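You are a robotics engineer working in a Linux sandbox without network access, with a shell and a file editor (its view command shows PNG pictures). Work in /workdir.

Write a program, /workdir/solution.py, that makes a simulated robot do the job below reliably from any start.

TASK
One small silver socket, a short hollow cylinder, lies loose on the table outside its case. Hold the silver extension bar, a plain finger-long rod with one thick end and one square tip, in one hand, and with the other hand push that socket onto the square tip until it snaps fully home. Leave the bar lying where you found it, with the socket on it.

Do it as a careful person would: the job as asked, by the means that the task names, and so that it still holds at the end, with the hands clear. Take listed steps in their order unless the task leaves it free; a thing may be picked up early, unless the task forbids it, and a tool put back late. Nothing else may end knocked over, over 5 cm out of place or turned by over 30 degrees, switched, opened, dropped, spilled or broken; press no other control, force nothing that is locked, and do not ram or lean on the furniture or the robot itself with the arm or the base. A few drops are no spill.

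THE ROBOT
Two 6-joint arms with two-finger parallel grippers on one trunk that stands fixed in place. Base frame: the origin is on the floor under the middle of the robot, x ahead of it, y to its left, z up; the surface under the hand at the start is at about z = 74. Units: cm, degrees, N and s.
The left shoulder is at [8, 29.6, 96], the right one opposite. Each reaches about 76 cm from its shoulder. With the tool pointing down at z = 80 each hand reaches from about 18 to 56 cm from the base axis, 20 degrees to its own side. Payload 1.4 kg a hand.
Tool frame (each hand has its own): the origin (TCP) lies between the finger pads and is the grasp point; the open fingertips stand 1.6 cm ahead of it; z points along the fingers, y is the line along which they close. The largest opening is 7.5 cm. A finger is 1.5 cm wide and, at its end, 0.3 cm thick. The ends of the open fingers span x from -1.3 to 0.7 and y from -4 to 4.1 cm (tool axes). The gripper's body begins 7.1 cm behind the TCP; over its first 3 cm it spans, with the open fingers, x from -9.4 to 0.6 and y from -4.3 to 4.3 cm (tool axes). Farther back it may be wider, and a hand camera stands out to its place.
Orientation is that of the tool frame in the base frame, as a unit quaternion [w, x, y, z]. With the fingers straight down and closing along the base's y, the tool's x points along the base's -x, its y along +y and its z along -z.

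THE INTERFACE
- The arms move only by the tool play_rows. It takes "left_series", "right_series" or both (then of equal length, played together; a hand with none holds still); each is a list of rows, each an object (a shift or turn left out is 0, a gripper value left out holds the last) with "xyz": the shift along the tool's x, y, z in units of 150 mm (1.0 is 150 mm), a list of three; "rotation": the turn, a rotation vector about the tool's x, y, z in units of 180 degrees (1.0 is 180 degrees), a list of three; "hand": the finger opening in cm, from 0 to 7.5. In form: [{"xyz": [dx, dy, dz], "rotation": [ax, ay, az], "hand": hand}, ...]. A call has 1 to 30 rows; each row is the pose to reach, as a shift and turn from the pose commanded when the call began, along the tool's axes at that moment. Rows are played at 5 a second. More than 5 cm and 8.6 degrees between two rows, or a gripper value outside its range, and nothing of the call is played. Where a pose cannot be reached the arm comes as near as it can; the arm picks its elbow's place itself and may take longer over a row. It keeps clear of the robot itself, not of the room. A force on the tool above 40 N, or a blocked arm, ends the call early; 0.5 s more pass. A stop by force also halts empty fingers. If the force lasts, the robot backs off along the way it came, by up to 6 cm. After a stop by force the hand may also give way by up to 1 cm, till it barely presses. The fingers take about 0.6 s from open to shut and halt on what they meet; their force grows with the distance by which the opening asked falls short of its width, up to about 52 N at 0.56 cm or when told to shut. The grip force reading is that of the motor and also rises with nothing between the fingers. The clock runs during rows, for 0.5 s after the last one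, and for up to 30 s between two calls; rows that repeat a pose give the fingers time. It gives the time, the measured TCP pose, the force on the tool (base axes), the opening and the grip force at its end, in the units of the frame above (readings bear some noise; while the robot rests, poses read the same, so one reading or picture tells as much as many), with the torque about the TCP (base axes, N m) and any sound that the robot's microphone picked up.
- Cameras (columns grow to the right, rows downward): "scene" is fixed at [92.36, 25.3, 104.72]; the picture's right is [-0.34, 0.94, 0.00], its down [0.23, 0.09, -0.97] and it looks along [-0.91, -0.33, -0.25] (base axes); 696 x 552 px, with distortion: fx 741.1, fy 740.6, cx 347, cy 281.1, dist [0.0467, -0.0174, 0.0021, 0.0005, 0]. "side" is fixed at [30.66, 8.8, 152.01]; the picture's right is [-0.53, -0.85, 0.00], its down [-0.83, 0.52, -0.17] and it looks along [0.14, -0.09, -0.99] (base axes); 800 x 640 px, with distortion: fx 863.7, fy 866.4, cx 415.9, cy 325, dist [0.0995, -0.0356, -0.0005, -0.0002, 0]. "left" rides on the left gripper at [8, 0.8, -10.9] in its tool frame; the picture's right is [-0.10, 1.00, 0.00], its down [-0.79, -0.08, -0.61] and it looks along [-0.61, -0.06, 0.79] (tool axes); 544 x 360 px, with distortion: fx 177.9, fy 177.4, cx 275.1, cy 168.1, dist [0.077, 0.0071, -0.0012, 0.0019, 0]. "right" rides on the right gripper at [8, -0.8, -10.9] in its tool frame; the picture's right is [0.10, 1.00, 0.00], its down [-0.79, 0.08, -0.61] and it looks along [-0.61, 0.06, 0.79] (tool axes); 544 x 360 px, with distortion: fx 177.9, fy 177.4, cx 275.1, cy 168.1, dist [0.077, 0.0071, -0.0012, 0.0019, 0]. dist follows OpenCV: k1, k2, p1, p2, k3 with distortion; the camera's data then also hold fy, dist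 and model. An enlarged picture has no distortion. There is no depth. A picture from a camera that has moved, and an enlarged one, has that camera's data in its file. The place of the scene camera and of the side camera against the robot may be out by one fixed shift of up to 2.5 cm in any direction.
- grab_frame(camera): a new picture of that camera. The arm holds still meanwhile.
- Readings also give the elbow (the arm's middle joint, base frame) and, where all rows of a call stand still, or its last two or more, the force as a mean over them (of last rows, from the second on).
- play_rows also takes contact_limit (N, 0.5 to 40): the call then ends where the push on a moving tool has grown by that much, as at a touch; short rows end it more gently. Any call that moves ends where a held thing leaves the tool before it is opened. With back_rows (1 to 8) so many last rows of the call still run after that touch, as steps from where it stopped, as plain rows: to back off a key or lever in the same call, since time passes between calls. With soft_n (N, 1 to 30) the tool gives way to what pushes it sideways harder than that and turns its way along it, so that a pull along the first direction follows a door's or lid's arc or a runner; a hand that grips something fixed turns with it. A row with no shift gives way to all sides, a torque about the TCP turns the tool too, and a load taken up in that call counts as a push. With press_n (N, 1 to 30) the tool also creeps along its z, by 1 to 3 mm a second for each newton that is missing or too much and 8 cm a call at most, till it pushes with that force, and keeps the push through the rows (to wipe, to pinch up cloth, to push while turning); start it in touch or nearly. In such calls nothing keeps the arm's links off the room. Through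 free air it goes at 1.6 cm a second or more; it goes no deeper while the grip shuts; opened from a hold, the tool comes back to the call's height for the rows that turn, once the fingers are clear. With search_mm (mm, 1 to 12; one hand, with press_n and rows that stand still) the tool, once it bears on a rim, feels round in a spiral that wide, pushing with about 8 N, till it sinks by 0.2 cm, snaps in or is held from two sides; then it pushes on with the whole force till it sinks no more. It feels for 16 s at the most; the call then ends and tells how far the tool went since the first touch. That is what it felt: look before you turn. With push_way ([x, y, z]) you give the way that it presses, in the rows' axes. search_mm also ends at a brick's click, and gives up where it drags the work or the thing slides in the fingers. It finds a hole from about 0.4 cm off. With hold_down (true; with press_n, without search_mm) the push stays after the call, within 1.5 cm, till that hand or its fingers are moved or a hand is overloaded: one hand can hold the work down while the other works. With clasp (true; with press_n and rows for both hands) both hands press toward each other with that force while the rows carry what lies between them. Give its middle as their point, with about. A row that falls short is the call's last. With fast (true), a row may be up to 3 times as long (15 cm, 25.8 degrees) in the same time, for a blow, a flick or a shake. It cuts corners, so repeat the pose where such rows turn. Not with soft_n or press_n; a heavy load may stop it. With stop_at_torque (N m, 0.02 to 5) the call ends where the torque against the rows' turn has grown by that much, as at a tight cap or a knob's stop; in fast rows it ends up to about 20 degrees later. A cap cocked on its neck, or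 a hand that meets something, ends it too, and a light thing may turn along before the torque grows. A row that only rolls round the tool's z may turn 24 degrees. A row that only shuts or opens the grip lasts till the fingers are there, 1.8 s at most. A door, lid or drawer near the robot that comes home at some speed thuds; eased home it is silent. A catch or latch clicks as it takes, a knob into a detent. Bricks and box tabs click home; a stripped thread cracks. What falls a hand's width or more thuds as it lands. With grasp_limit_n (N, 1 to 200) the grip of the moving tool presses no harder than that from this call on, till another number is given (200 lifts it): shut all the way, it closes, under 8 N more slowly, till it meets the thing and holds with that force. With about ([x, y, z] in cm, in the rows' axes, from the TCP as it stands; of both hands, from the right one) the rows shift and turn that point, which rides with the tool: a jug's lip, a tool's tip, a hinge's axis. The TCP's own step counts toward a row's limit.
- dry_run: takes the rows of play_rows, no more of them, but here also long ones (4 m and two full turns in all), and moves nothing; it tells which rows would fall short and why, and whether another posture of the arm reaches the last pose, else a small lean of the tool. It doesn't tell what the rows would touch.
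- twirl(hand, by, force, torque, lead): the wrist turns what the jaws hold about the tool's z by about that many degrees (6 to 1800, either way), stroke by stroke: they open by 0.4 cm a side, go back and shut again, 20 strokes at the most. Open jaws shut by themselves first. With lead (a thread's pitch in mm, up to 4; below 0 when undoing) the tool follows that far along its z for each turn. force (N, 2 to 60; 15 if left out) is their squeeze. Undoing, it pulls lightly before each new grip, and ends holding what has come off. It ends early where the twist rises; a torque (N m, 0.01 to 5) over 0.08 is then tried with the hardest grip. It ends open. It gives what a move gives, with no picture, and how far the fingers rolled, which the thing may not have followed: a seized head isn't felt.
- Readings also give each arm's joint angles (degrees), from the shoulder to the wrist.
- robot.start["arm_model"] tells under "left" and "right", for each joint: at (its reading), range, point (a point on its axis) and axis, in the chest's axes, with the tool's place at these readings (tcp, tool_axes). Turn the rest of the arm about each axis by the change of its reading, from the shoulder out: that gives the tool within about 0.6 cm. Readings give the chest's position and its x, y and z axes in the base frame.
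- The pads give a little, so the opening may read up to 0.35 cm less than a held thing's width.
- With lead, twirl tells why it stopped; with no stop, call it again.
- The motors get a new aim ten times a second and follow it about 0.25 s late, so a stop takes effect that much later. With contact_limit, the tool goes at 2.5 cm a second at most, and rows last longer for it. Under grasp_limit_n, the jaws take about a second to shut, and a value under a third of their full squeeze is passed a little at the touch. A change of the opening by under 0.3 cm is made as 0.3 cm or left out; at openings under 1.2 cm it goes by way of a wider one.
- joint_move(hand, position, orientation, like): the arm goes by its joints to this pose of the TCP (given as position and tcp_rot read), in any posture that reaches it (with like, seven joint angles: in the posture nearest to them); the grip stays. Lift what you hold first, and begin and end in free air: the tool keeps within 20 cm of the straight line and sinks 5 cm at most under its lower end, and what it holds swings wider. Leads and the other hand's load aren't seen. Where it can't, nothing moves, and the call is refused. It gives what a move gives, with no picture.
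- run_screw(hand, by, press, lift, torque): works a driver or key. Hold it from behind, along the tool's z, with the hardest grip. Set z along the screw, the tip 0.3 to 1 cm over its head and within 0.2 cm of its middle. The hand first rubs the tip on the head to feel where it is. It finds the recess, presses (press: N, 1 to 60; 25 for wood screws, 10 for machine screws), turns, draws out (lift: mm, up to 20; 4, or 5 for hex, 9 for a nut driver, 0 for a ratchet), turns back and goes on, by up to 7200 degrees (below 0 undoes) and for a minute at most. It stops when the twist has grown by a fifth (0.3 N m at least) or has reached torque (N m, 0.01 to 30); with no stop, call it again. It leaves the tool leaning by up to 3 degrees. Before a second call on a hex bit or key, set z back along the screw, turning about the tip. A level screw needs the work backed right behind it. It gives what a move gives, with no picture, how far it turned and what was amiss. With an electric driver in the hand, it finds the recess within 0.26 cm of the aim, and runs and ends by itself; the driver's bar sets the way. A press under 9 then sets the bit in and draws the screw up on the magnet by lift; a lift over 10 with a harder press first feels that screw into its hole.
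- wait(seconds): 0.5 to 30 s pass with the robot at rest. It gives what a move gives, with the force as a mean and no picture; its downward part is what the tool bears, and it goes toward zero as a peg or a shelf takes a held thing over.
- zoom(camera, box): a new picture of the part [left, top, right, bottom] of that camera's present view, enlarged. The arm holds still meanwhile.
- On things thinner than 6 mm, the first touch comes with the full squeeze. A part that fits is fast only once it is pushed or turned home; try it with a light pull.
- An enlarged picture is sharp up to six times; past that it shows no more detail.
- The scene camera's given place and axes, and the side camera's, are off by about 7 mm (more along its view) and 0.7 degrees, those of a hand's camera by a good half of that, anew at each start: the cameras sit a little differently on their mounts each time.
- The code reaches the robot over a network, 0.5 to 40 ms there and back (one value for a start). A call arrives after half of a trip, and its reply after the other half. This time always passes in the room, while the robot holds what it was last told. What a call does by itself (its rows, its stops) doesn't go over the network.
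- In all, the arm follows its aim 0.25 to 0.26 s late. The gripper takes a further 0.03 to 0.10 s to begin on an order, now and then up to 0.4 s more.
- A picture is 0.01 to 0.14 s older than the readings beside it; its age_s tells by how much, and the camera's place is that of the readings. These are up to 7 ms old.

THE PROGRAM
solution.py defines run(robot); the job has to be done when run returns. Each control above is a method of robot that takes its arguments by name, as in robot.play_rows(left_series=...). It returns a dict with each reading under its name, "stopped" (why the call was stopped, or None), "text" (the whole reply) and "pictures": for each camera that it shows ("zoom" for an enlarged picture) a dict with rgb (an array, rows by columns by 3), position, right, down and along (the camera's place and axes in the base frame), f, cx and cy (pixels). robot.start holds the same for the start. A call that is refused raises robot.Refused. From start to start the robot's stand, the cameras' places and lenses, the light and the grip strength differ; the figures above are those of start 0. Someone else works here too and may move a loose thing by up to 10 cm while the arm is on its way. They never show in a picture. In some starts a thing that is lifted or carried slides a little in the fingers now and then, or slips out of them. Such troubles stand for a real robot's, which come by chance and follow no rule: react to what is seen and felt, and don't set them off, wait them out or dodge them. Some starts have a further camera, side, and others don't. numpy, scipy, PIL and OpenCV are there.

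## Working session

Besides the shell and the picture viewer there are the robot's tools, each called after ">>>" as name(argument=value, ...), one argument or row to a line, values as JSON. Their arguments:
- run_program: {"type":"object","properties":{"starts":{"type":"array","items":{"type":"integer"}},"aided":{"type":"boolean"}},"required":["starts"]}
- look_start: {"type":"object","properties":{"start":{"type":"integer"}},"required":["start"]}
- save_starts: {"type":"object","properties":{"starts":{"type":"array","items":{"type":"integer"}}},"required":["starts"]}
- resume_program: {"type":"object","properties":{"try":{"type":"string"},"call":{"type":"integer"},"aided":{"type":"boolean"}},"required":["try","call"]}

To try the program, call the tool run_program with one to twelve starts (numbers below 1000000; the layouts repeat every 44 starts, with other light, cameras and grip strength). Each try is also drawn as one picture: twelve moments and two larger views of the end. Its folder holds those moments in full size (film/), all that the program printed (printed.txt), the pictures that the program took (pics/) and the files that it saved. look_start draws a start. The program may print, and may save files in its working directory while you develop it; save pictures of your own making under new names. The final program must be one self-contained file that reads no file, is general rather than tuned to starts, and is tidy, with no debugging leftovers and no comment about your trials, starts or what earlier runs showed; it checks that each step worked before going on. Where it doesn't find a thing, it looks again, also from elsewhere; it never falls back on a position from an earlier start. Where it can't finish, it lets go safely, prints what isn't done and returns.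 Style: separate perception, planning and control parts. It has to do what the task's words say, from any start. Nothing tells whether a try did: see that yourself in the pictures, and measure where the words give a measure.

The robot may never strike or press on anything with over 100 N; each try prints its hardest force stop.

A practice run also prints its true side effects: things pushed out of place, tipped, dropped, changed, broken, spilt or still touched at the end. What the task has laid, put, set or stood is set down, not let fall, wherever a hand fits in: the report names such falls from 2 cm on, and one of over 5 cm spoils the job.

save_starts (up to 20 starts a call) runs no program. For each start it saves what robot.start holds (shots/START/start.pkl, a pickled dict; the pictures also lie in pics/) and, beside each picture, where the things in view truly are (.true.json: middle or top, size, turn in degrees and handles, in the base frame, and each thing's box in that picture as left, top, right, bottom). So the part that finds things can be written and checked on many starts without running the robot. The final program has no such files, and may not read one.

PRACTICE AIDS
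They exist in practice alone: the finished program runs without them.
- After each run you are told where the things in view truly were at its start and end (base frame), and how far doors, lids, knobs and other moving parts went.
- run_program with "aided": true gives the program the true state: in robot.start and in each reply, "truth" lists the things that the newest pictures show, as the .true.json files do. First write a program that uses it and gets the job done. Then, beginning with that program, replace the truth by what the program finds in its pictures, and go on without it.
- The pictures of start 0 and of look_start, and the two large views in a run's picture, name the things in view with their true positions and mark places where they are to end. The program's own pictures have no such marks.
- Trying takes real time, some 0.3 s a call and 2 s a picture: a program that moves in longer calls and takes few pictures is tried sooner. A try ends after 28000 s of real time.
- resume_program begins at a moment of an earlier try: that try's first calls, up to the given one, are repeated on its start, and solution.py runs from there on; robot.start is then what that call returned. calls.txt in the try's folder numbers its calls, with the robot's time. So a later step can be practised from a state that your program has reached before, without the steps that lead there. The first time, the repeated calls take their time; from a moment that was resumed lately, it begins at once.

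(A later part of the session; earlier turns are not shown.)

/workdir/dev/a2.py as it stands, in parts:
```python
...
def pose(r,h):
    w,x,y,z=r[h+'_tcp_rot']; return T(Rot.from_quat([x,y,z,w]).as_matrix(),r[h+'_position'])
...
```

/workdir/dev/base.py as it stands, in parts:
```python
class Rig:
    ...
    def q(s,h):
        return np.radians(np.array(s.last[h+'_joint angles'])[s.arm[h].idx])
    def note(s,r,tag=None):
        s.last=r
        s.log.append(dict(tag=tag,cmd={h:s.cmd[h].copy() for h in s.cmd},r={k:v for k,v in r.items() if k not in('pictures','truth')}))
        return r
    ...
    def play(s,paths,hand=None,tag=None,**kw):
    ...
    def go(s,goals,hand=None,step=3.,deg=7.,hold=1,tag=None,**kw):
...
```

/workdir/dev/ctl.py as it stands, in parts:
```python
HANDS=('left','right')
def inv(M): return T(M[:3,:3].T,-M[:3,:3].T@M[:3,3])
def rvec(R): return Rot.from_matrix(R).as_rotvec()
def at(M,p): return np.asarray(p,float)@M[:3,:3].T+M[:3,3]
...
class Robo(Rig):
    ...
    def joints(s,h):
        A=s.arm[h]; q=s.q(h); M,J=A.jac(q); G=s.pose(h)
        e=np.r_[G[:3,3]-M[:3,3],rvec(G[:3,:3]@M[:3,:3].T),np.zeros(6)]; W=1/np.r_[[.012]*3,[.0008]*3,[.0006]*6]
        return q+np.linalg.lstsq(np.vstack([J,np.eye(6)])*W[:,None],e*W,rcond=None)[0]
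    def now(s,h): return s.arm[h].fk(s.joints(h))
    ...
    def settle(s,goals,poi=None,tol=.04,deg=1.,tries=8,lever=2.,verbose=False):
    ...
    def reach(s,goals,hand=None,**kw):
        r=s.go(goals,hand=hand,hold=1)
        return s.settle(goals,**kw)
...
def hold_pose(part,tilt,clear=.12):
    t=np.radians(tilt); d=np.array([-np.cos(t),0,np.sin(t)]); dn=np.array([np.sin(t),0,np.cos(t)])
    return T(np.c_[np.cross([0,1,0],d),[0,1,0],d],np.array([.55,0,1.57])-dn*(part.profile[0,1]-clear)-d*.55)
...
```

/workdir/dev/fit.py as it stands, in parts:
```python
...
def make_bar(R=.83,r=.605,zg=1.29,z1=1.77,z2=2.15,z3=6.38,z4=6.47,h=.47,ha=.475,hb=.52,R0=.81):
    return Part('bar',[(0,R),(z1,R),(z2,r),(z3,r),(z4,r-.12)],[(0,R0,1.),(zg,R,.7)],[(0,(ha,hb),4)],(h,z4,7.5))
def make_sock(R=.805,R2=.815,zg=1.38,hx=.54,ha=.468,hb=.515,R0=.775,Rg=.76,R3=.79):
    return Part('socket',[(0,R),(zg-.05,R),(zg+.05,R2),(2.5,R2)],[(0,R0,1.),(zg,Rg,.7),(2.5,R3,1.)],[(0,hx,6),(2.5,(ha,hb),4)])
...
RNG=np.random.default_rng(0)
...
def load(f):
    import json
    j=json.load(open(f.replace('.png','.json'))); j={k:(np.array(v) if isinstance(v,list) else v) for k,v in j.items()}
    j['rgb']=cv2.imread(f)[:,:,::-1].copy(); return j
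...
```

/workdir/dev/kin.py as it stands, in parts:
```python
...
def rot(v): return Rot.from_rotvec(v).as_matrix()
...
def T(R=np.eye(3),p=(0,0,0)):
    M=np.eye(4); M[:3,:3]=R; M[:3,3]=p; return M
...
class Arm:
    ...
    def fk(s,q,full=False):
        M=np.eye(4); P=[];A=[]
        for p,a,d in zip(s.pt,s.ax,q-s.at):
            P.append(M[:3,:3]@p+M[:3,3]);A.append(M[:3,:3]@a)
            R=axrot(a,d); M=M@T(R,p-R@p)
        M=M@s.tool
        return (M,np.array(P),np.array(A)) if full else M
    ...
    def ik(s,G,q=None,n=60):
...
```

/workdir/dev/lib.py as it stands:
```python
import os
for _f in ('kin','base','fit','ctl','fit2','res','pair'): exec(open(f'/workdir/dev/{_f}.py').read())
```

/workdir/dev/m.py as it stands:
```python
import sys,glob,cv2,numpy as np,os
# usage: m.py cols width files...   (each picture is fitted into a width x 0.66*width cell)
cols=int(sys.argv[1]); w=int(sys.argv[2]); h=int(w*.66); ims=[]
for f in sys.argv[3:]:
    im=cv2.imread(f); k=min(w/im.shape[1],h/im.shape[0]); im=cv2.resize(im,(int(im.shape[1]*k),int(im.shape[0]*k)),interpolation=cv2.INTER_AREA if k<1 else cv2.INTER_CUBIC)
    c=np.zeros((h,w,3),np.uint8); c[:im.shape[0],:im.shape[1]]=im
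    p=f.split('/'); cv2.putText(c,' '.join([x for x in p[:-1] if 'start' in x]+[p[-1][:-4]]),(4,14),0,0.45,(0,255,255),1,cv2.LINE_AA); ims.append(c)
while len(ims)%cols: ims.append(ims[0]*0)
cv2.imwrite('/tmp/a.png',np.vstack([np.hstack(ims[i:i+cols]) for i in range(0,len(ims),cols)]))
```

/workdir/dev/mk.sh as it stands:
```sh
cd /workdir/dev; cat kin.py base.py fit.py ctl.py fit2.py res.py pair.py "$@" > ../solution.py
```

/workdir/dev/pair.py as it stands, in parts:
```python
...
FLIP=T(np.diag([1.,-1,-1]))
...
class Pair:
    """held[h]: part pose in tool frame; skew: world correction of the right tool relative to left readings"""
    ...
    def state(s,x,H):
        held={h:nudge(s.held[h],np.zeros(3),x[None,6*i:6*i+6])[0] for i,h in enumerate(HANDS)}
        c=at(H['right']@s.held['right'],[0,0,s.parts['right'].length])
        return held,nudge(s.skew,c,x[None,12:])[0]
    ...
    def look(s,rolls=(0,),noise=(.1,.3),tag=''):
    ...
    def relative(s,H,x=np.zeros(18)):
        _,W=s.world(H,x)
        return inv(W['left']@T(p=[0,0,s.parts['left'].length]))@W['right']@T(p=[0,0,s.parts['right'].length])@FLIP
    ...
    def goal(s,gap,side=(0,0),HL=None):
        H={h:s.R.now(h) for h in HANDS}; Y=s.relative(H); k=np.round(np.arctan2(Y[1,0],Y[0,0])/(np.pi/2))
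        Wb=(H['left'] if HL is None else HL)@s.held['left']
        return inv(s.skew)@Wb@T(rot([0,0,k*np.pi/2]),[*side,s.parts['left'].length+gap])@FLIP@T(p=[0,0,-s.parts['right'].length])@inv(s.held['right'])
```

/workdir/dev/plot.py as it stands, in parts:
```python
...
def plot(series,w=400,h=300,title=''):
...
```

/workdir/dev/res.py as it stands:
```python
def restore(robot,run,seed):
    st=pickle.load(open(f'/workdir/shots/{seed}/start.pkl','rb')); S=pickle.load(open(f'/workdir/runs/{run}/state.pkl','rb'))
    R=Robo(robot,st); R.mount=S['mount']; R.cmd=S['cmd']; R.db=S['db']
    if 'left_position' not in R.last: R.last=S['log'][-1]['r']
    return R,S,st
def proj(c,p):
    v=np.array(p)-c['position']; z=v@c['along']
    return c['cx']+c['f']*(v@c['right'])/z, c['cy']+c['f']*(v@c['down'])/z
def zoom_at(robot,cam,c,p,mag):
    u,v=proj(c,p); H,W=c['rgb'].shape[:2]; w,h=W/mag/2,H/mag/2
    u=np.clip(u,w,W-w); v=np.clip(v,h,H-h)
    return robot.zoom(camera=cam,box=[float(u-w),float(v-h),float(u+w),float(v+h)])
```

```bash
cd /workdir; cat > dev/batch.py <<'E'
def brot(a,t):
    K=np.cross(np.eye(3),a); return np.eye(3)+np.sin(t)[:,None,None]*K+(1-np.cos(t))[:,None,None]*(K@K)
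def bjac(A,Q):
    N=len(Q); R=np.tile(np.eye(3),(N,1,1)); t=np.zeros((N,3)); P=[];X=[]
    for j,(p,a) in enumerate(zip(A.pt,A.ax)):
        P.append(R@p+t); X.append(R@a); R=R@brot(a,Q[:,j]-A.at[j]); t=P[-1]-R@p
    M=np.tile(np.eye(4),(N,1,1)); M[:,:3,:3]=R; M[:,:3,3]=t; M=M@A.tool; P=np.stack(P,1); X=np.stack(X,1)
    return M,np.concatenate([np.cross(X,M[:,None,:3,3]-P),X],2).transpose(0,2,1),P
def bik(A,G,q0=None,n=25):
    Q=np.tile(np.radians([0,30,100,20,90,0]),(len(G),1)) if q0 is None else np.broadcast_to(q0,(len(G),6)).copy()
    if q0 is None: Q[:,0]=np.arctan2(G[:,1,3]-A.pt[0][1],G[:,0,3]-A.pt[0][0])
    W=np.array([1,1,1,20,20,20.])
    for _ in range(n):
        M,J,P=bjac(A,Q); e=np.c_[G[:,:3,3]-M[:,:3,3],Rot.from_matrix(G[:,:3,:3]@M[:,:3,:3].transpose(0,2,1)).as_rotvec()]*W
        J=J*W[:,None]; Jt=J.transpose(0,2,1); d=np.linalg.solve(Jt@J+np.eye(6),Jt@e[...,None])[...,0]
        d*=np.minimum(1,.5/(np.abs(d).max(1,keepdims=True)+1e-9)); Q=np.clip(Q+d,A.rng[:,0],A.rng[:,1])
    m=np.degrees(np.minimum(Q-A.rng[:,0],A.rng[:,1]-Q).min(1))
    return Q,m-5*np.linalg.norm(e,axis=1),J,P
E
sed -i "s/'res','pair'/'res','pair','batch'/" dev/lib.py; sed -i "s/pair.py/pair.py batch.py/" dev/mk.sh
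cat > dev/a12.py <<'E'
exec(open('/workdir/dev/lib.py').read())
import time
np.set_printoptions(precision=1,suppress=True,linewidth=200)
st=pickle.load(open('shots/0/start.pkl','rb')); A={h:Arm(st,h) for h in HANDS}; bar=make_bar(); sock=make_sock()
Xb=hold_pose(bar,32); Xs=hold_pose(sock,32)
def tools(V,phi,gap):
    N=len(V); M=np.tile(np.eye(4),(N,1,1)); M[:,:3,3]=V[:,:3]
    M[:,:3,:3]=Rot.from_euler('ZXY',np.c_[V[:,3],V[:,4],V[:,5]],degrees=True).as_matrix()@np.array([[0,1,0],[0,0,-1],[-1,0,0.]])
    L=M@T(rot([0,0,-np.radians(phi)/2]),[0,0,-7.5-gap/2])@inv(Xb); Rr=M@T(rot([0,0,np.radians(phi)/2]),[0,0,gap/2])@FLIP@T(p=[0,0,-2.5])@inv(Xs)
    return {'left':L,'right':Rr}
print(tools(np.array([[35,0,80,0,0,0.]]),0,0))
for phi in (-140,-120,-100,-80,-60,-45,45,60,80,100,120,140):
    mu=np.array([36,0,79,0,0,0.]); sd=np.array([6,6,0,20,5,25.])
    for it in range(5):
        V=mu+sd*RNG.normal(size=(300,6)); V[:,4]=np.clip(V[:,4],-10,10); sc=np.full(300,99.); Q={}
        for gap in (7,-1):
            for h,G in tools(V,phi,gap).items():
                Q[h],m,J,P=bik(A[h],G); low=np.minimum(P[:,3:,2].min(1)-4,(G@np.array([[8,0,-10.9,1],[.6,5,-7,1],[.6,-5,-7,1]]).T)[:,2].min(1)-2)
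                sc=np.minimum(sc,m-5*np.maximum(0,77-low))
        top=np.argsort(-sc)[:25]; mu=V[top].mean(0); sd=V[top].std(0)*1.2
    i=top[0]; print(phi,sc[i].round(1),V[i],np.degrees(Q['left'][i]),np.degrees(Q['right'][i]))
E
time python3 dev/a12.py
```

```text
{'left': array([[[ 0. ,  1. ,  0. , 35. ],
        [ 0.8,  0. , -0.5,  7.3],
        [-0.5,  0. , -0.8, 80.9],
        [ 0. ,  0. ,  0. ,  1. ]]]), 'right': array([[[ 0. , -1. ,  0. , 35. ],
        [-0.8,  0. ,  0.5, -2.3],
        [-0.5,  0. , -0.8, 80.9],
        [ 0. ,  0. ,  0. ,  1. ]]])}
-140 6.5 [ 39.3 -11.6  79.  -47.7 -10.    6. ] [ 33.2  54.7 119.1 -59.   40.7 -86.3] [  2.6  62.2  85.2  59.8  19.3 -27.3]
-120 22.0 [ 35.7 -12.2  79.  -37.   -2.1   0.7] [ 43.   44.  132.5 -58.7  62.2 -84.5] [  5.2  52.7  95.2  57.2  28.6 -42.7]
-100 34.9 [ 31.7 -14.7  79.  -32.9  -0.5  -3.6] [ 52.8  38.7 133.9 -51.4  74.4 -77.5] [  4.9  37.2 115.   43.4  37.7 -45.7]
-80 42.2 [ 32.  -16.1  79.  -25.5  -0.   -5.9] [ 56.5  36.  128.  -37.4  81.9 -68.8] [  6.2  31.  118.1  41.1  45.6 -52.4]
-60 49.2 [ 36.6 -16.6  79.  -18.9   0.7 -11.4] [ 53.4  38.  117.6 -25.3  83.5 -65.1] [  8.4  28.7 115.6  35.3  52.9 -57.3]
-45 52.6 [ 38.7 -15.2  79.  -15.6   0.  -11.2] [ 49.6  37.9 111.6 -13.7  79.9 -61.8] [ 11.9  28.1 114.7  30.5  56.9 -57.3]
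45 52.7 [ 38.4  10.2  79.   15.    2.8 -10.8] [ 14.   26.1 116.4  31.8  59.2 -55.8] [ 50.3  36.1 116.4 -18.5  79.  -59. ]
60 49.9 [ 37.3  13.5  79.   19.6  -0.6 -12.4] [  5.9  26.  119.7  34.2  53.4 -59.4] [ 55.9  39.4 116.  -26.1  85.2 -64.4]
80 44.4 [32.7 13.5 79.  31.4  2.9 -5.6] [  3.6  25.6 125.6  37.3  47.2 -47.4] [ 56.8  37.4 126.4 -38.1  75.8 -70. ]
100 35.7 [35.1 10.8 79.  32.3  1.1 -2.3] [  4.2  39.7 110.9  48.   37.7 -47.8] [ 52.2  38.7 131.8 -48.4  73.8 -76.6]
120 26.3 [30.4 16.5 79.  48.4  8.   4.4] [-11.3  40.8 123.5  52.3  32.9 -48.5] [ 55.3  45.3 126.1 -53.8  59.8 -77.9]
140 14.4 [34.1 24.6 79.  60.3  8.9  1.6] [-28.1  51.7 110.1  68.9  33.2 -57.7] [ 53.8  62.6 100.2 -55.4  48.9 -82.3]
real	0m10.763s
user	0m10.748s
sys	0m0.060s
```

```bash
cd /workdir; cat >> dev/batch.py <<'E'
def mate_tools(V,phi,gap,held):
    N=len(V); M=np.tile(np.eye(4),(N,1,1)); M[:,:3,3]=V[:,:3]
    M[:,:3,:3]=Rot.from_euler('ZXY',V[:,3:],degrees=True).as_matrix()@np.array([[0,1,0],[0,0,-1],[-1,0,0.]])
    def level(X): return X@T(rot([0,0,-np.arctan2(X[1,0],X[1,1])]))
    L=M@T(rot([0,0,-np.radians(phi)/2]),[0,0,-7.5-gap/2])@inv(level(held['left'])); Rr=M@T(rot([0,0,np.radians(phi)/2]),[0,0,gap/2])@FLIP@T(p=[0,0,-2.5])@inv(level(held['right']))
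    return {'left':L,'right':Rr}
def plan_mate(A,held,phi,z=79.5):
    mu=np.array([35,np.sign(phi)*8,z,np.sign(phi)*22,0,-7.]); sd=np.array([3,4,0,10,0,12.])
    for it in range(3):
        V=mu+sd*RNG.normal(size=(120,6)); sc=np.full(len(V),99.)
        for gap in (7,-1):
            for h,G in mate_tools(V,phi,gap,held).items():
                Q,m,J,P=bik(A[h],G,n=14); low=np.minimum(P[:,3:,2].min(1)-4,(G@np.array([[8,0,-10.9,1],[.6,5,-7,1],[.6,-5,-7,1]]).T)[:,2].min(1)-2)
                sc=np.minimum(sc,m-5*np.maximum(0,77-low))
        sc-=.7*np.abs(V[:,1]); top=np.argsort(-sc)[:15]; mu=V[top].mean(0); sd=V[top].std(0)*1.2
    return V[top[:1]],sc[top[0]]
def mate_roll(held):
    t=mate_tools(np.zeros((1,6)),0,0,held); Y=inv(t['left'][0]@held['left'])@t['right'][0]@held['right']@FLIP
    d=-np.degrees(np.arctan2(Y[1,0],Y[0,0]))%90
    return d if d>=45 else d-90
def travel(R,goals,hand=None,step=3.,deg=7.,hold=1):
    Q={}
    for h,G in goals.items():
        q0=R.arm[h].ik(R.cmd[h],R.q(h))[0]; q1,m,_,_=bik(R.arm[h],G[None]); Q[h]=(q0,R.arm[h].ik(G,q1[0])[0])
    n=2
    while True:
        s=np.arange(n+1)/n; s=.5*s+.25*(1-np.cos(np.pi*s)); P={h:bjac(R.arm[h],a+s[:,None]*(b-a))[0] for h,(a,b) in Q.items()}
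        if all(np.linalg.norm(np.diff(M[:,:3,3],axis=0),axis=1).max()<step and np.degrees(Rot.from_matrix(M[1:,:3,:3]@M[:-1,:3,:3].transpose(0,2,1)).magnitude()).max()<deg for M in P.values()): break
        n+=1
    P={h:list(M[1:])+[M[-1]]*hold for h,M in P.items()}
    for i in range(0,n+hold,30):
        r=R.play({h:M[i:i+30] for h,M in P.items()},hand,'travel')
        if r['stopped'] or 'reach' in r['text']: print('STOP',r['stopped'],extra(r))
    return r
def extra(r): return [l for l in r['text'].split('\n') if not l.startswith(('left_','right_','clock','chest','right joints allow','left joints allow'))]
def dither(R,aim,amp=1.,cycles=5):
    """aim: joint vectors"""
    a=np.radians([.5,1.4,.8,.8,.8,.8])*amp; n=4*cycles; k=np.arange(1,n+1); w=np.sin(k*np.pi/2)*(1-.75*k/n)
    return R.play({h:list(bjac(R.arm[h],q+np.r_[w,0][:,None]*a)[0]) for h,q in aim.items()},tag='dither')
E
cat > dev/e6.py <<'E'
def save(R,P,**kw): pickle.dump(dict(mount=R.mount,cmd=R.cmd,db=R.db,held=P.held,skew=P.skew,P=P.P,log=R.log,**kw),open('state.pkl','wb'))
def run(robot):
    np.set_printoptions(precision=2,suppress=True,linewidth=200)
    R,S,st=restore(robot,'007_start0',0); bar=make_bar(); sock=make_sock()
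    held=pickle.load(open('/workdir/runs/009_start0/state.pkl','rb'))['held']
    P=Pair(R,{'left':bar,'right':sock},held)
    phi=mate_roll(held); V,m=plan_mate(R.arm,held,phi); print('phi',phi,V,m)
    G=R.cmd['right'].copy(); R.go({'right':T(G[:3,:3],G[:3,3]+[0,-8,0])})
    travel(R,{h:G[0] for h,G in mate_tools(V,phi,14,held).items()})
    R.reach({h:G[0] for h,G in mate_tools(V,phi,7,held).items()},tol=.2,deg=2)
    for p in (20,30,40,45,50,60):
        g=mate_tools(V,np.sign(phi)*p,-1.1,held); rows={}
        for h in HANDS:
            D=inv(R.cmd[h])@g[h][0]; rows[h+'_series']=[{'xyz':(D[:3,3]/15).tolist(),'rotation':(rvec(D[:3,:3])/np.pi).tolist()}]
        print(p,robot.dry_run(**rows)['text'][:300])
    P.look(tag='a')
    poi={'right':at(P.held['right'],[0,0,2.5])}
    R.reach({'right':P.goal(5)},poi=poi,tries=2); P.look(tag='g5')
    R.reach({'left':mate_tools(V,phi,0,held)['left'][0]},tries=0); P.look(tag='g1.5')
    for k in range(8):
        G=P.goal(1.2+.3*(k%2),side=RNG.normal(0,.15,2)); q=R.arm['right'].ik(G,R.q('right'))[0]; R.go({'right':G}); q1=R.joints('right')
        dither(R,{'right':q},*((1,5) if k<4 else (1.4,7))); print(np.degrees(q1-q),np.degrees(R.joints('right')-q))
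    P.look(tag='d')
    R.reach({'right':P.goal(.6)},poi=poi,verbose=True); P.look(tag='g.6')
    robot.wait(seconds=.5); save(R,P)
E
bash dev/mk.sh e6.py
```

```text
(no output)
```

>>> resume_program(
  try="007_start0",
  call=78,
)

```text
start 0: the program ran to its end; ended at 155 s after 53 calls; force stops 0; side effects: extension bar was pushed out of place; extension bar is still touched; socket is still touched; picture: runs/010_start0/film.png
truly, at the start (base frame, cm): extension bar middle [48.0, 1.2, 74.7], turned 0.0 degrees; 10 mm socket middle [44.7, -5.0, 74.8], turned -90.0 degrees; 2.1 mm hex key middle [54.8, -19.6, 74.4], turned -170.0 degrees; multimeter dial middle [58.6, 31.0, 77.9], turned to -60.0 degrees (shut -60.0, open 60.0); 2.2 mm hex key middle [56.6, -17.0, 75.7], turned -74.0 degrees; 3 mm hex key middle [56.7, -15.9, 75.7], turned -74.0 degrees; 2.5 mm hex key middle [56.7, -16.5, 75.7], turned -74.0 degrees; 2 mm hex key middle [56.7, -17.2, 75.7], turned -74.0 degrees; 1.5 mm hex key middle [56.8, -17.6, 75.7], turned -74.0 degrees; 1.3 mm hex key middle [56.8, -17.9, 75.7], turned -74.0 degrees; 4 mm hex key middle [55.8, -19.0, 74.2], turned 8.0 degrees; hex key holder middle [58.0, -15.3, 74.9], turned -74.0 degrees; 4.5 mm hex key middle [57.7, -16.6, 75.2], turned -74.0 degrees; 5 mm hex key middle [57.8, -15.9, 75.2], turned -74.0 degrees; 3.5 mm hex key middle [57.8, -17.8, 75.2], turned -74.0 degrees; 6 mm hex key middle [57.8, -15.0, 75.2], turned -74.0 degrees
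truly, at the end (base frame, cm): extension bar middle [36.1, 8.8, 79.6], turned 24.0 degrees; 10 mm socket middle [38.3, 3.7, 79.5], turned 23.0 degrees; 3 mm hex key middle [56.7, -15.9, 75.7], turned -74.0 degrees; 6 mm hex key middle [57.8, -15.0, 75.2], turned -74.0 degrees; 2.5 mm hex key middle [56.7, -16.5, 75.7], turned -74.0 degrees; 2.2 mm hex key middle [56.6, -17.0, 75.7], turned -74.0 degrees; 5 mm hex key middle [57.8, -15.9, 75.2], turned -74.0 degrees; hex key holder middle [58.0, -15.3, 74.9], turned -74.0 degrees; 4.5 mm hex key middle [57.7, -16.6, 75.2], turned -74.0 degrees; multimeter dial middle [58.6, 31.0, 77.9], turned to -60.0 degrees (shut -60.0, open 60.0); multimeter middle [60.0, 31.0, 75.7], turned -90.0 degrees; socket case lid middle [69.1, -14.9, 76.2], turned to -0.0 degrees (shut 0.0, open 165.0); socket case middle [70.3, -15.1, 74.6], turned 2.0 degrees; 10 A cartridge fuse middle [73.0, 22.0, 74.5], turned -68.0 degrees; small ratchet middle [69.0, -22.1, 74.6], turned 6.0 degrees; wall switch middle [48.7, -37.1, 75.6], turned -98.0 degrees
truly, parts that move: multimeter dial turns from -60 (shut) to 60 (open) degrees: -60 at the start, -60 to -60 on the way, -60 at the end; socket case lid turns from 0 (shut) to 165 (open) degrees: -0 at the start, -0 to -0 on the way, -0 at the end; wall switch toggle turns from -26 (shut) to 26 (open) degrees: -26 at the start, -26 to -26 on the way, -26 at the end
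phi 72.19154754685752 [[37.64  4.81 79.5  23.46  0.   -3.23]] 37.40128569287358
20 every row is in reach
30 every row is in reach
40 every row is in reach
45 every row is in reach
50 every row is in reach
60 every row is in reach
a scores [0.62, 0.66, 0.42, 0.56] rel [-0.83 -0.29  8.05]+-[0.07 0.09 0.32] tilt [0.4 1.1] roll -2.2 skew [-0.16 -1.08 -0.76] [-2.1 -0.5 -0.1]
g5 scores [0.62, 0.62, 0.41, 0.55] rel [ 0.05 -0.04  5.43]+-[0.04 0.05 0.13] tilt [ 0.  -0.2] roll 0.2 skew [-0.04 -1.36 -0.95] [-1.  -1.   0.2]
g1.5 scores [0.56, 0.59, 0.48, 0.54] rel [ 0.22 -0.04  2.22]+-[0.03 0.04 0.1 ] tilt [0.1 0.2] roll -0.3 skew [ 0.06 -1.46 -0.98] [-1.  -0.9  0.1]
[-0.   -0.18 -0.05  0.57 -0.01 -0.26] [ 0.04  0.2  -0.16  0.38  0.11  0.06]
[ 0.16  0.26 -0.52  0.6   0.34  0.3 ] [0.01 0.18 0.04 0.08 0.03 0.09]
[-0.28  0.73  0.22 -0.42 -0.13 -0.07] [-0.14  0.11  0.09 -0.05 -0.05 -0.02]
[ 0.17 -0.56  0.38  0.36  0.1   0.33] [-0.01  0.14 -0.1   0.49 -0.07  0.02]
[-0.24  0.3  -0.05  0.33 -0.2  -0.31] [ 0.04  0.13  0.07  0.45 -0.03  0.01]
[0.14 0.1  0.35 0.05 0.09 0.24] [0.04 0.19 0.43 0.25 0.13 0.05]
[-0.32 -0.24  0.12  0.57 -0.24 -0.17] [-0.1   0.24  0.19 -0.23 -0.03  0.03]
[ 0.2   0.3   0.18 -0.32  0.23  0.33] [ 0.11  0.42 -0.01  0.3  -0.15  0.11]
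d scores [0.54, 0.6, 0.49, 0.56] rel [-0.52 -0.29  1.5 ]+-[0.03 0.04 0.1 ] tilt [0.3 0.1] roll -0.5 skew [ 0.18 -1.48 -0.95] [-1.  -1.1  0.2]
settle [[0.53, 0.5], [0.24, 1.1], [0.12, 1.1], [0.34, 1.0], [0.1, 0.9], [0.23, 1.0], [0.16, 0.7], [0.04, 0.9], [0.14, 0.9]]
g.6 scores [0.55, 0.6, 0.39, 0.52] rel [-0.11 -0.01  0.63]+-[0.03 0.03 0.1 ] tilt [-0.2 -0.6] roll 0.0 skew [ 0.21 -1.5  -0.96] [-1.1 -1.1  0.3]
```

```bash
cd /workdir; tail -3 runs/010_start0/calls.txt | cut -c1-200; ls runs/010_start0/ runs/010_start0/film; python3 dev/m.py 2 900 runs/010_start0/o09*.png runs/010_start0/o10*.png $(ls runs/010_start0/film/* | tail -2)
```

```text
129 153.7 s zoom
130 153.8 s zoom
131 155.0 s wait
runs/010_start0/:
calls.txt
film
film.png
o01_aleft.png
o02_aright.png
o03_g5left.png
o04_g5right.png
o05_g1.5left.png
o06_g1.5right.png
o07_dleft.png
o08_dright.png
o09_g.6left.png
o10_g.6right.png
pics
printed.txt
solution.py
state.pkl

runs/010_start0/film:
00_77s.png
01_84s.png
02_89s.png
03_94s.png
04_100s.png
05_106s.png
06_123s.png
07_131s.png
08_138s.png
09_145s.png
10_154s.png
11_155s.png
```

View /tmp/a.png

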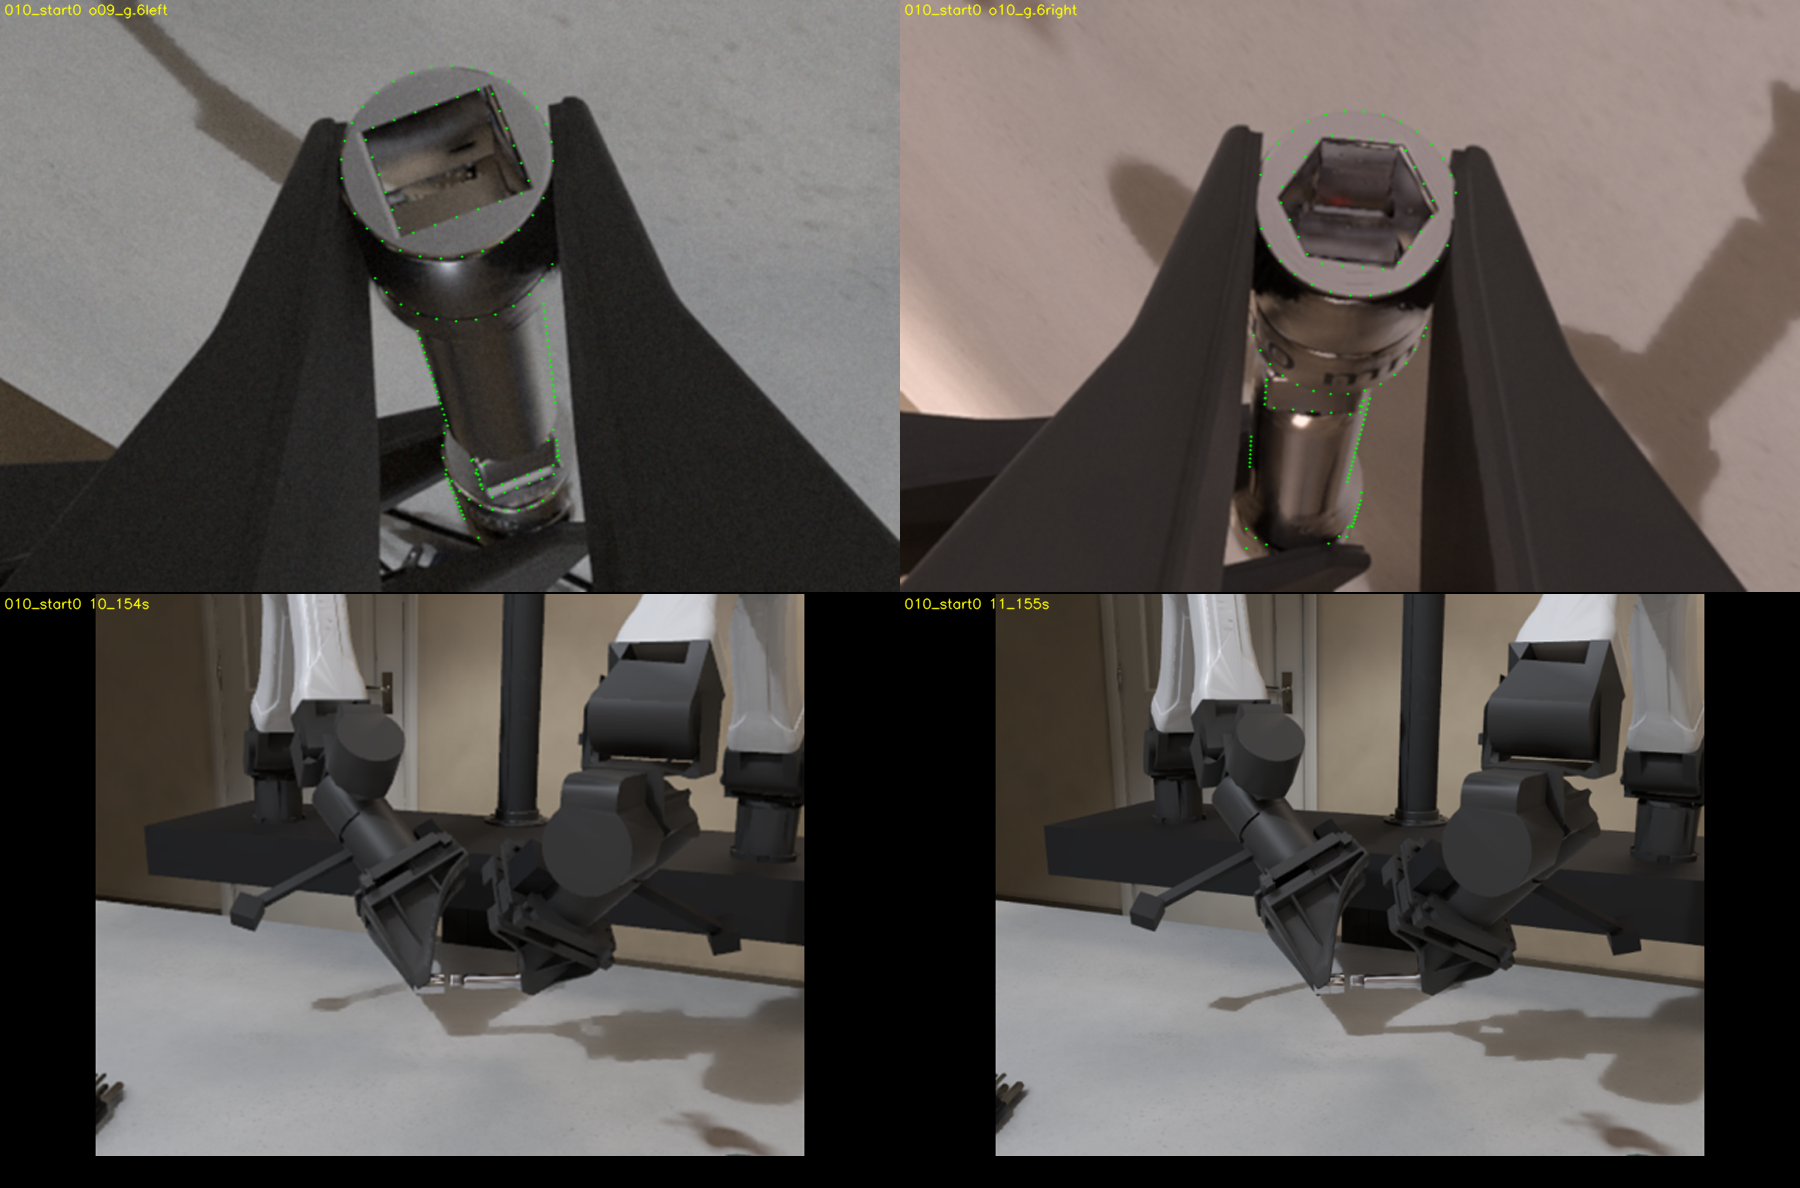

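```bash
cd /workdir; cat >> dev/batch.py <<'E'
def save(R,P,**kw): pickle.dump(dict(mount=R.mount,cmd=R.cmd,db=R.db,held=P.held,skew=P.skew,P=P.P,log=R.log,**kw),open('state.pkl','wb'))
def resume_pair(robot,run,seed):
    np.set_printoptions(precision=2,suppress=True,linewidth=200)
    R,S,st=restore(robot,run,seed); P=Pair(R,{'left':make_bar(),'right':make_sock()},S['held']); P.skew=S['skew']; P.P=S['P']; return R,P,st
def lag(R,h): return np.degrees(R.arm[h].ik(R.cmd[h],R.q(h))[0]-R.joints(h))
def brief(P):
    Y=P.relative({h:P.R.now(h) for h in HANDS}); return f"{Y[:3,3].round(2)} tilt {np.degrees(Y[:2,2]).round(1)} roll {(np.degrees(np.arctan2(Y[1,0],Y[0,0]))+45)%90-45:.1f}"
E
cat > dev/e7.py <<'E'
def run(robot):
    R,P,st=resume_pair(robot,'010_start0',0); sc=st['pictures']['scene']
    poi={'right':at(P.held['right'],[0,0,2.5])}
    R.settle({'right':P.goal(.4)},poi=poi,verbose=True,tol=.05,deg=1.5); print(brief(P))
    Wb=R.now('left')@P.held['left']; a=Wb[:3,2]; G={h:R.cmd[h].copy() for h in HANDS}
    for d in (.3,.6,1,1.5,2,2.5,3,4,5):
        r=R.go({'right':T(G['right'][:3,:3],G['right'][:3,3]-a*d)},step=.15,hold=3)
        print(d,brief(P),lag(R,'left'),lag(R,'right'),np.round([a@r[h+'_mean force'] for h in HANDS],1),extra(r))
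        if d in (.6,1.5,3,5): zoom_at(robot,'scene',sc,at(Wb,[0,0,7.])-[0,0,1],6)
    P.look(tag='p'); save(R,P)
E
bash dev/mk.sh e7.py
```

```text
(no output)
```

>>> resume_program(
  try="010_start0",
  call=131,
)

```text
start 0: the program ran to its end; ended at 180 s after 22 calls; force stops 0; side effects: extension bar was pushed out of place; extension bar is still touched; socket is still touched; picture: runs/011_start0/film.png
truly, at the start (base frame, cm): extension bar middle [48.0, 1.2, 74.7], turned 0.0 degrees; 10 mm socket middle [44.7, -5.0, 74.8], turned -90.0 degrees; 2.1 mm hex key middle [54.8, -19.6, 74.4], turned -170.0 degrees; multimeter dial middle [58.6, 31.0, 77.9], turned to -60.0 degrees (shut -60.0, open 60.0); 2.2 mm hex key middle [56.6, -17.0, 75.7], turned -74.0 degrees; 3 mm hex key middle [56.7, -15.9, 75.7], turned -74.0 degrees; 2.5 mm hex key middle [56.7, -16.5, 75.7], turned -74.0 degrees; 2 mm hex key middle [56.7, -17.2, 75.7], turned -74.0 degrees; 1.5 mm hex key middle [56.8, -17.6, 75.7], turned -74.0 degrees; 1.3 mm hex key middle [56.8, -17.9, 75.7], turned -74.0 degrees; 4 mm hex key middle [55.8, -19.0, 74.2], turned 8.0 degrees; hex key holder middle [58.0, -15.3, 74.9], turned -74.0 degrees; 4.5 mm hex key middle [57.7, -16.6, 75.2], turned -74.0 degrees; 5 mm hex key middle [57.8, -15.9, 75.2], turned -74.0 degrees; 3.5 mm hex key middle [57.8, -17.8, 75.2], turned -74.0 degrees; 6 mm hex key middle [57.8, -15.0, 75.2], turned -74.0 degrees
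truly, at the end (base frame, cm): extension bar middle [35.7, 10.3, 78.9], turned 30.0 degrees; 10 mm socket middle [37.6, 5.6, 78.5], turned 22.0 degrees; 3 mm hex key middle [56.7, -15.9, 75.7], turned -74.0 degrees; 6 mm hex key middle [57.8, -15.0, 75.2], turned -74.0 degrees; 2.5 mm hex key middle [56.7, -16.5, 75.7], turned -74.0 degrees; 2.2 mm hex key middle [56.6, -17.0, 75.7], turned -74.0 degrees; 5 mm hex key middle [57.8, -15.9, 75.2], turned -74.0 degrees; hex key holder middle [58.0, -15.3, 74.9], turned -74.0 degrees; 4.5 mm hex key middle [57.7, -16.6, 75.2], turned -74.0 degrees; multimeter dial middle [58.6, 31.0, 77.9], turned to -60.0 degrees (shut -60.0, open 60.0); multimeter middle [60.0, 31.0, 75.7], turned -90.0 degrees; socket case lid middle [69.1, -14.9, 76.2], turned to -0.0 degrees (shut 0.0, open 165.0); socket case middle [70.3, -15.1, 74.6], turned 2.0 degrees; 10 A cartridge fuse middle [73.0, 22.0, 74.5], turned -68.0 degrees; nine-volt battery middle [60.0, 45.0, 76.4], turned -76.0 degrees; small ratchet middle [69.0, -22.1, 74.6], turned 6.0 degrees
truly, parts that move: multimeter dial turns from -60 (shut) to 60 (open) degrees: -60 at the start, -60 to -60 on the way, -60 at the end; socket case lid turns from 0 (shut) to 165 (open) degrees: -0 at the start, -0 to -0 on the way, -0 at the end
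settle [[0.25, 0.7], [0.21, 0.4], [0.08, 0.5], [0.13, 0.5], [0.29, 0.7], [0.24, 0.6], [0.2, 0.6], [0.02, 0.4]]
[ 0.02 -0.01  0.42] tilt [ 0.  -0.3] roll 0.4
0.3 [-0.16  0.02  0.27] tilt [ 0.2 -0.3] roll 0.2 [-0.2   0.35 -0.48  0.75 -0.58 -0.33] [ 0.35  0.05 -0.01 -0.52  0.69  0.27] [-0.7  1.1] []
0.6 [-0.27  0.09 -0.05] tilt [ 0.2 -0.3] roll 0.2 [-0.19  0.35 -0.47  0.75 -0.58 -0.33] [ 0.25  0.19 -0.23 -0.5   0.64  0.29] [-0.9  1.8] []
1 [-0.33  0.04 -0.09] tilt [0.  0.3] roll 0.2 [-0.19  0.35 -0.46  0.7  -0.58 -0.33] [ 0.45  0.35 -0.56 -0.46  0.17  0.26] [-1.   2.7] []
1.5 [-0.33  0.07 -0.14] tilt [0.1 1.3] roll 0.0 [-0.17  0.34 -0.45  0.69 -0.94 -0.35] [ 0.66  0.47 -0.8  -0.52 -0.36  0.37] [-1.2  3.9] []
2 [-0.27  0.03 -0.19] tilt [0.4 2.5] roll -0.2 [-0.08  0.21 -0.45  0.29 -1.49 -0.36] [ 0.66  0.22 -0.56 -0.92 -0.88  0.19] [-2.1  4.1] []
2.5 [-0.27  0.06 -0.23] tilt [0.4 3.5] roll -0.1 [-0.07  0.19 -0.44  0.01 -1.76 -0.38] [ 0.73  0.47 -0.93 -1.   -1.49  0.07] [-1.9  4.6] []
3 [-0.29  0.06 -0.23] tilt [0.7 4.5] roll -0.3 [ 0.02  0.2  -0.45 -0.29 -2.26 -0.35] [ 0.94  0.44 -1.02 -1.16 -1.73  0.17] [-2.4  5. ] []
4 [-0.26  0.06 -0.29] tilt [1.1 6.4] roll -0.5 [ 0.22  0.16 -0.44 -0.79 -3.17 -0.32] [ 1.22  0.34 -1.08 -1.47 -2.53  0.12] [-3.5  6.2] []
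5 [-0.29  0.01 -0.32] tilt [1.5 8.4] roll -0.8 [ 0.36  0.22 -0.51 -1.29 -3.97 -0.36] [ 1.54  0.4  -1.21 -2.12 -3.21  0.18] [-4.1  7.4] []
p scores [0.52, 0.55, 0.52, 0.4] rel [-0.22  0.01 -0.28]+-[0.03 0.04 0.11] tilt [1.4 8.6] roll -0.4 skew [ 0.29 -1.57 -0.99] [-1.2 -1.2  0.2]
```

```bash
cd /workdir; cat > dev/e8.py <<'E'
def run(robot):
    R,P,st=resume_pair(robot,'010_start0',0)
    a=(R.now('left')@P.held['left'])[:3,2]; R.go({'right':T(R.cmd['right'][:3,:3],R.cmd['right'][:3,3]+a*4)})
    q0={h:R.arm[h].ik(R.cmd[h],R.q(h))[0] for h in HANDS}; amp=np.radians([.6,1.3,1.,1.2,1.2,1.]); D=[]
    s=np.r_[np.linspace(0,1,15),np.linspace(1,-1,31)[1:],np.linspace(-1,1,31)[1:]]
    for v in s:
        R.play({h:[R.arm[h].fk(q0[h]+amp*v)] for h in HANDS}); D.append([np.r_[amp*v,R.joints(h)-q0[h]] for h in HANDS])
    pickle.dump(np.degrees(D),open('d.pkl','wb'))
E
bash dev/mk.sh e8.py; cat dev/plot.py
```

```text
import numpy as np,cv2
def plot(series,w=400,h=300,title=''):
    im=np.full((h,w,3),255,np.uint8)
    X=np.concatenate([s[0] for s in series]);Y=np.concatenate([s[1] for s in series])
    x0,x1,y0,y1=X.min(),X.max()+1e-9,Y.min(),Y.max()+1e-9
    cols=[(200,0,0),(0,0,220),(0,150,0),(0,140,220),(150,0,150),(0,0,0)]
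    f=lambda x,y:(int(40+(x-x0)/(x1-x0)*(w-50)),int(h-20-(y-y0)/(y1-y0)*(h-45)))
    if y0<0<y1: cv2.line(im,f(x0,0),f(x1,0),(200,200,200))
    if x0<0<x1: cv2.line(im,f(0,y0),f(0,y1),(200,200,200))
    for s,c in zip(series,cols*5):
        P=[f(a,b) for a,b in zip(*s[:2])]
        if len(s)<3: cv2.polylines(im,[np.array(P)],False,c,1,cv2.LINE_AA)
        for p in P: cv2.circle(im,p,2,c,-1)
    cv2.putText(im,f'{title} x[{x0:.2f},{x1:.2f}] y[{y0:.2f},{y1:.2f}]',(5,14),0,0.42,(0,0,0),1,cv2.LINE_AA)
    return im
```

>>> resume_program(
  try="010_start0",
  call=131,
)

```text
start 0: the program ran to its end; ended at 211 s after 76 calls; force stops 0; side effects: extension bar was pushed out of place; extension bar is still touched; socket is still touched; picture: runs/012_start0/film.png
truly, at the start (base frame, cm): extension bar middle [48.0, 1.2, 74.7], turned 0.0 degrees; 10 mm socket middle [44.7, -5.0, 74.8], turned -90.0 degrees; 2.1 mm hex key middle [54.8, -19.6, 74.4], turned -170.0 degrees; multimeter dial middle [58.6, 31.0, 77.9], turned to -60.0 degrees (shut -60.0, open 60.0); 2.2 mm hex key middle [56.6, -17.0, 75.7], turned -74.0 degrees; 3 mm hex key middle [56.7, -15.9, 75.7], turned -74.0 degrees; 2.5 mm hex key middle [56.7, -16.5, 75.7], turned -74.0 degrees; 2 mm hex key middle [56.7, -17.2, 75.7], turned -74.0 degrees; 1.5 mm hex key middle [56.8, -17.6, 75.7], turned -74.0 degrees; 1.3 mm hex key middle [56.8, -17.9, 75.7], turned -74.0 degrees; 4 mm hex key middle [55.8, -19.0, 74.2], turned 8.0 degrees; hex key holder middle [58.0, -15.3, 74.9], turned -74.0 degrees; 4.5 mm hex key middle [57.7, -16.6, 75.2], turned -74.0 degrees; 5 mm hex key middle [57.8, -15.9, 75.2], turned -74.0 degrees; 3.5 mm hex key middle [57.8, -17.8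, 75.2], turned -74.0 degrees; 6 mm hex key middle [57.8, -15.0, 75.2], turned -74.0 degrees
truly, at the end (base frame, cm): extension bar middle [34.7, 9.2, 78.6], turned 28.0 degrees; 10 mm socket middle [38.7, -0.7, 78.1], turned 22.0 degrees; 3 mm hex key middle [56.7, -15.9, 75.7], turned -74.0 degrees; 2.5 mm hex key middle [56.7, -16.5, 75.7], turned -74.0 degrees; 6 mm hex key middle [57.8, -15.0, 75.2], turned -74.0 degrees; 2.2 mm hex key middle [56.6, -17.0, 75.7], turned -74.0 degrees; 2 mm hex key middle [56.7, -17.2, 75.7], turned -74.0 degrees; 2.1 mm hex key middle [54.8, -19.6, 74.4], turned -170.0 degrees; 5 mm hex key middle [57.8, -15.9, 75.2], turned -74.0 degrees; hex key holder middle [58.0, -15.3, 74.9], turned -74.0 degrees; 1.5 mm hex key middle [56.8, -17.6, 75.7], turned -74.0 degrees; 4.5 mm hex key middle [57.7, -16.6, 75.2], turned -74.0 degrees; 1.3 mm hex key middle [56.8, -17.9, 75.7], turned -74.0 degrees; 3.5 mm hex key middle [57.8, -17.8, 75.2], turned -74.0 degrees; 4 mm hex key middle [55.8, -19.0, 74.2], turned 8.0 degrees; multimeter dial middle [58.6, 31.0, 77.9], turned to -60.0 degrees (shut -60.0, open 60.0)
truly, parts that move: multimeter dial turns from -60 (shut) to 60 (open) degrees: -60 at the start, -60 to -60 on the way, -60 at the end
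```

```bash
cd /workdir; python3 - <<'E'
import pickle,sys; sys.path.append('dev'); from plot import *
D=pickle.load(open('runs/012_start0/d.pkl','rb'))
ims=[plot([(D[:,h,j],D[:,h,6+j]) for h in (0,1)],560,420,f'j{j+1}') for j in range(6)]
cv2.imwrite('/tmp/a.png',np.vstack([np.hstack(ims[:3]),np.hstack(ims[3:])]))
E
```

```text
(no output)
```

View /tmp/a.png

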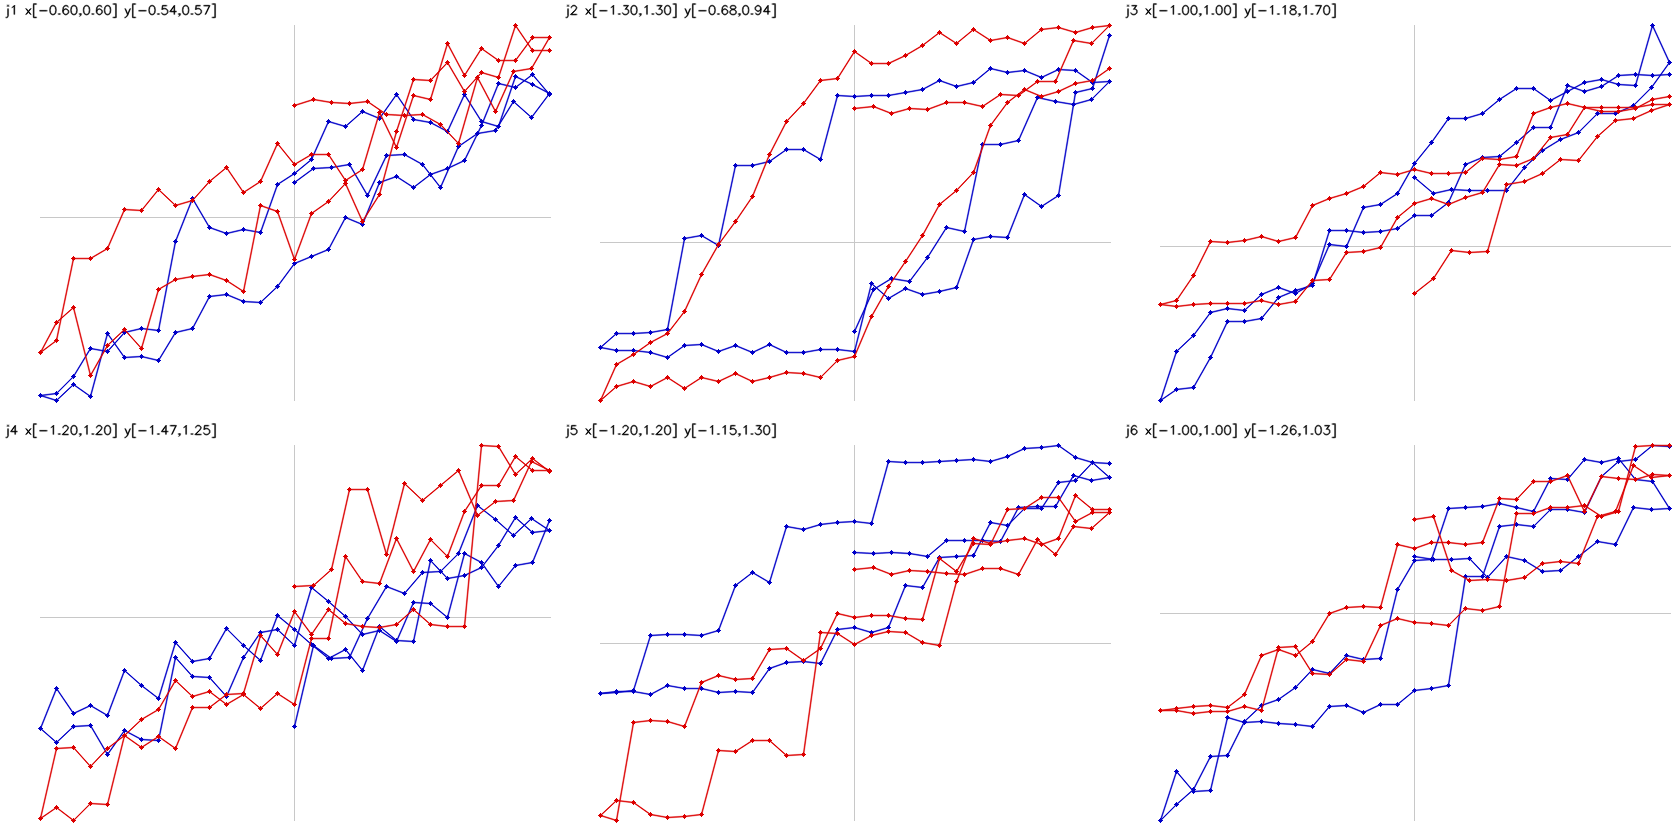

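```bash
cd /workdir; cat > dev/e9.py <<'E'
def run(robot):
    R,P,st=resume_pair(robot,'010_start0',0)
    a=(R.now('left')@P.held['left'])[:3,2]; R.go({'right':T(R.cmd['right'][:3,:3],R.cmd['right'][:3,3]+a*4)})
    def p(t): print(t,lag(R,'left'),lag(R,'right'),(R.pose('right')[:3,3]-R.cmd['right'][:3,3]).round(2))
    p('go')
    for k in range(3): R.note(robot.wait(seconds=.5)); p('wait')
    for k in range(4): R.play({'right':[R.cmd['right']]}); p('same')
    for k in range(3): R.play({'right':[R.cmd['right']]*6}); p('same6')
    for k in range(8): R.play({'right':[T(R.cmd['right'][:3,:3],R.cmd['right'][:3,3]+[0,0,.001*(-1)**k])]}); p('tiny')
    for k in range(8): R.play({'right':[T(R.cmd['right'][:3,:3],R.cmd['right'][:3,3]+[0,0,.03*(-1)**k])]}); p('small')
    for k in range(8): R.play({'right':[T(R.cmd['right'][:3,:3],R.cmd['right'][:3,3]+[0,0,.03*(-1)**k])]*5}); p('small5')
E
bash dev/mk.sh e9.py
```

```text
(no output)
```

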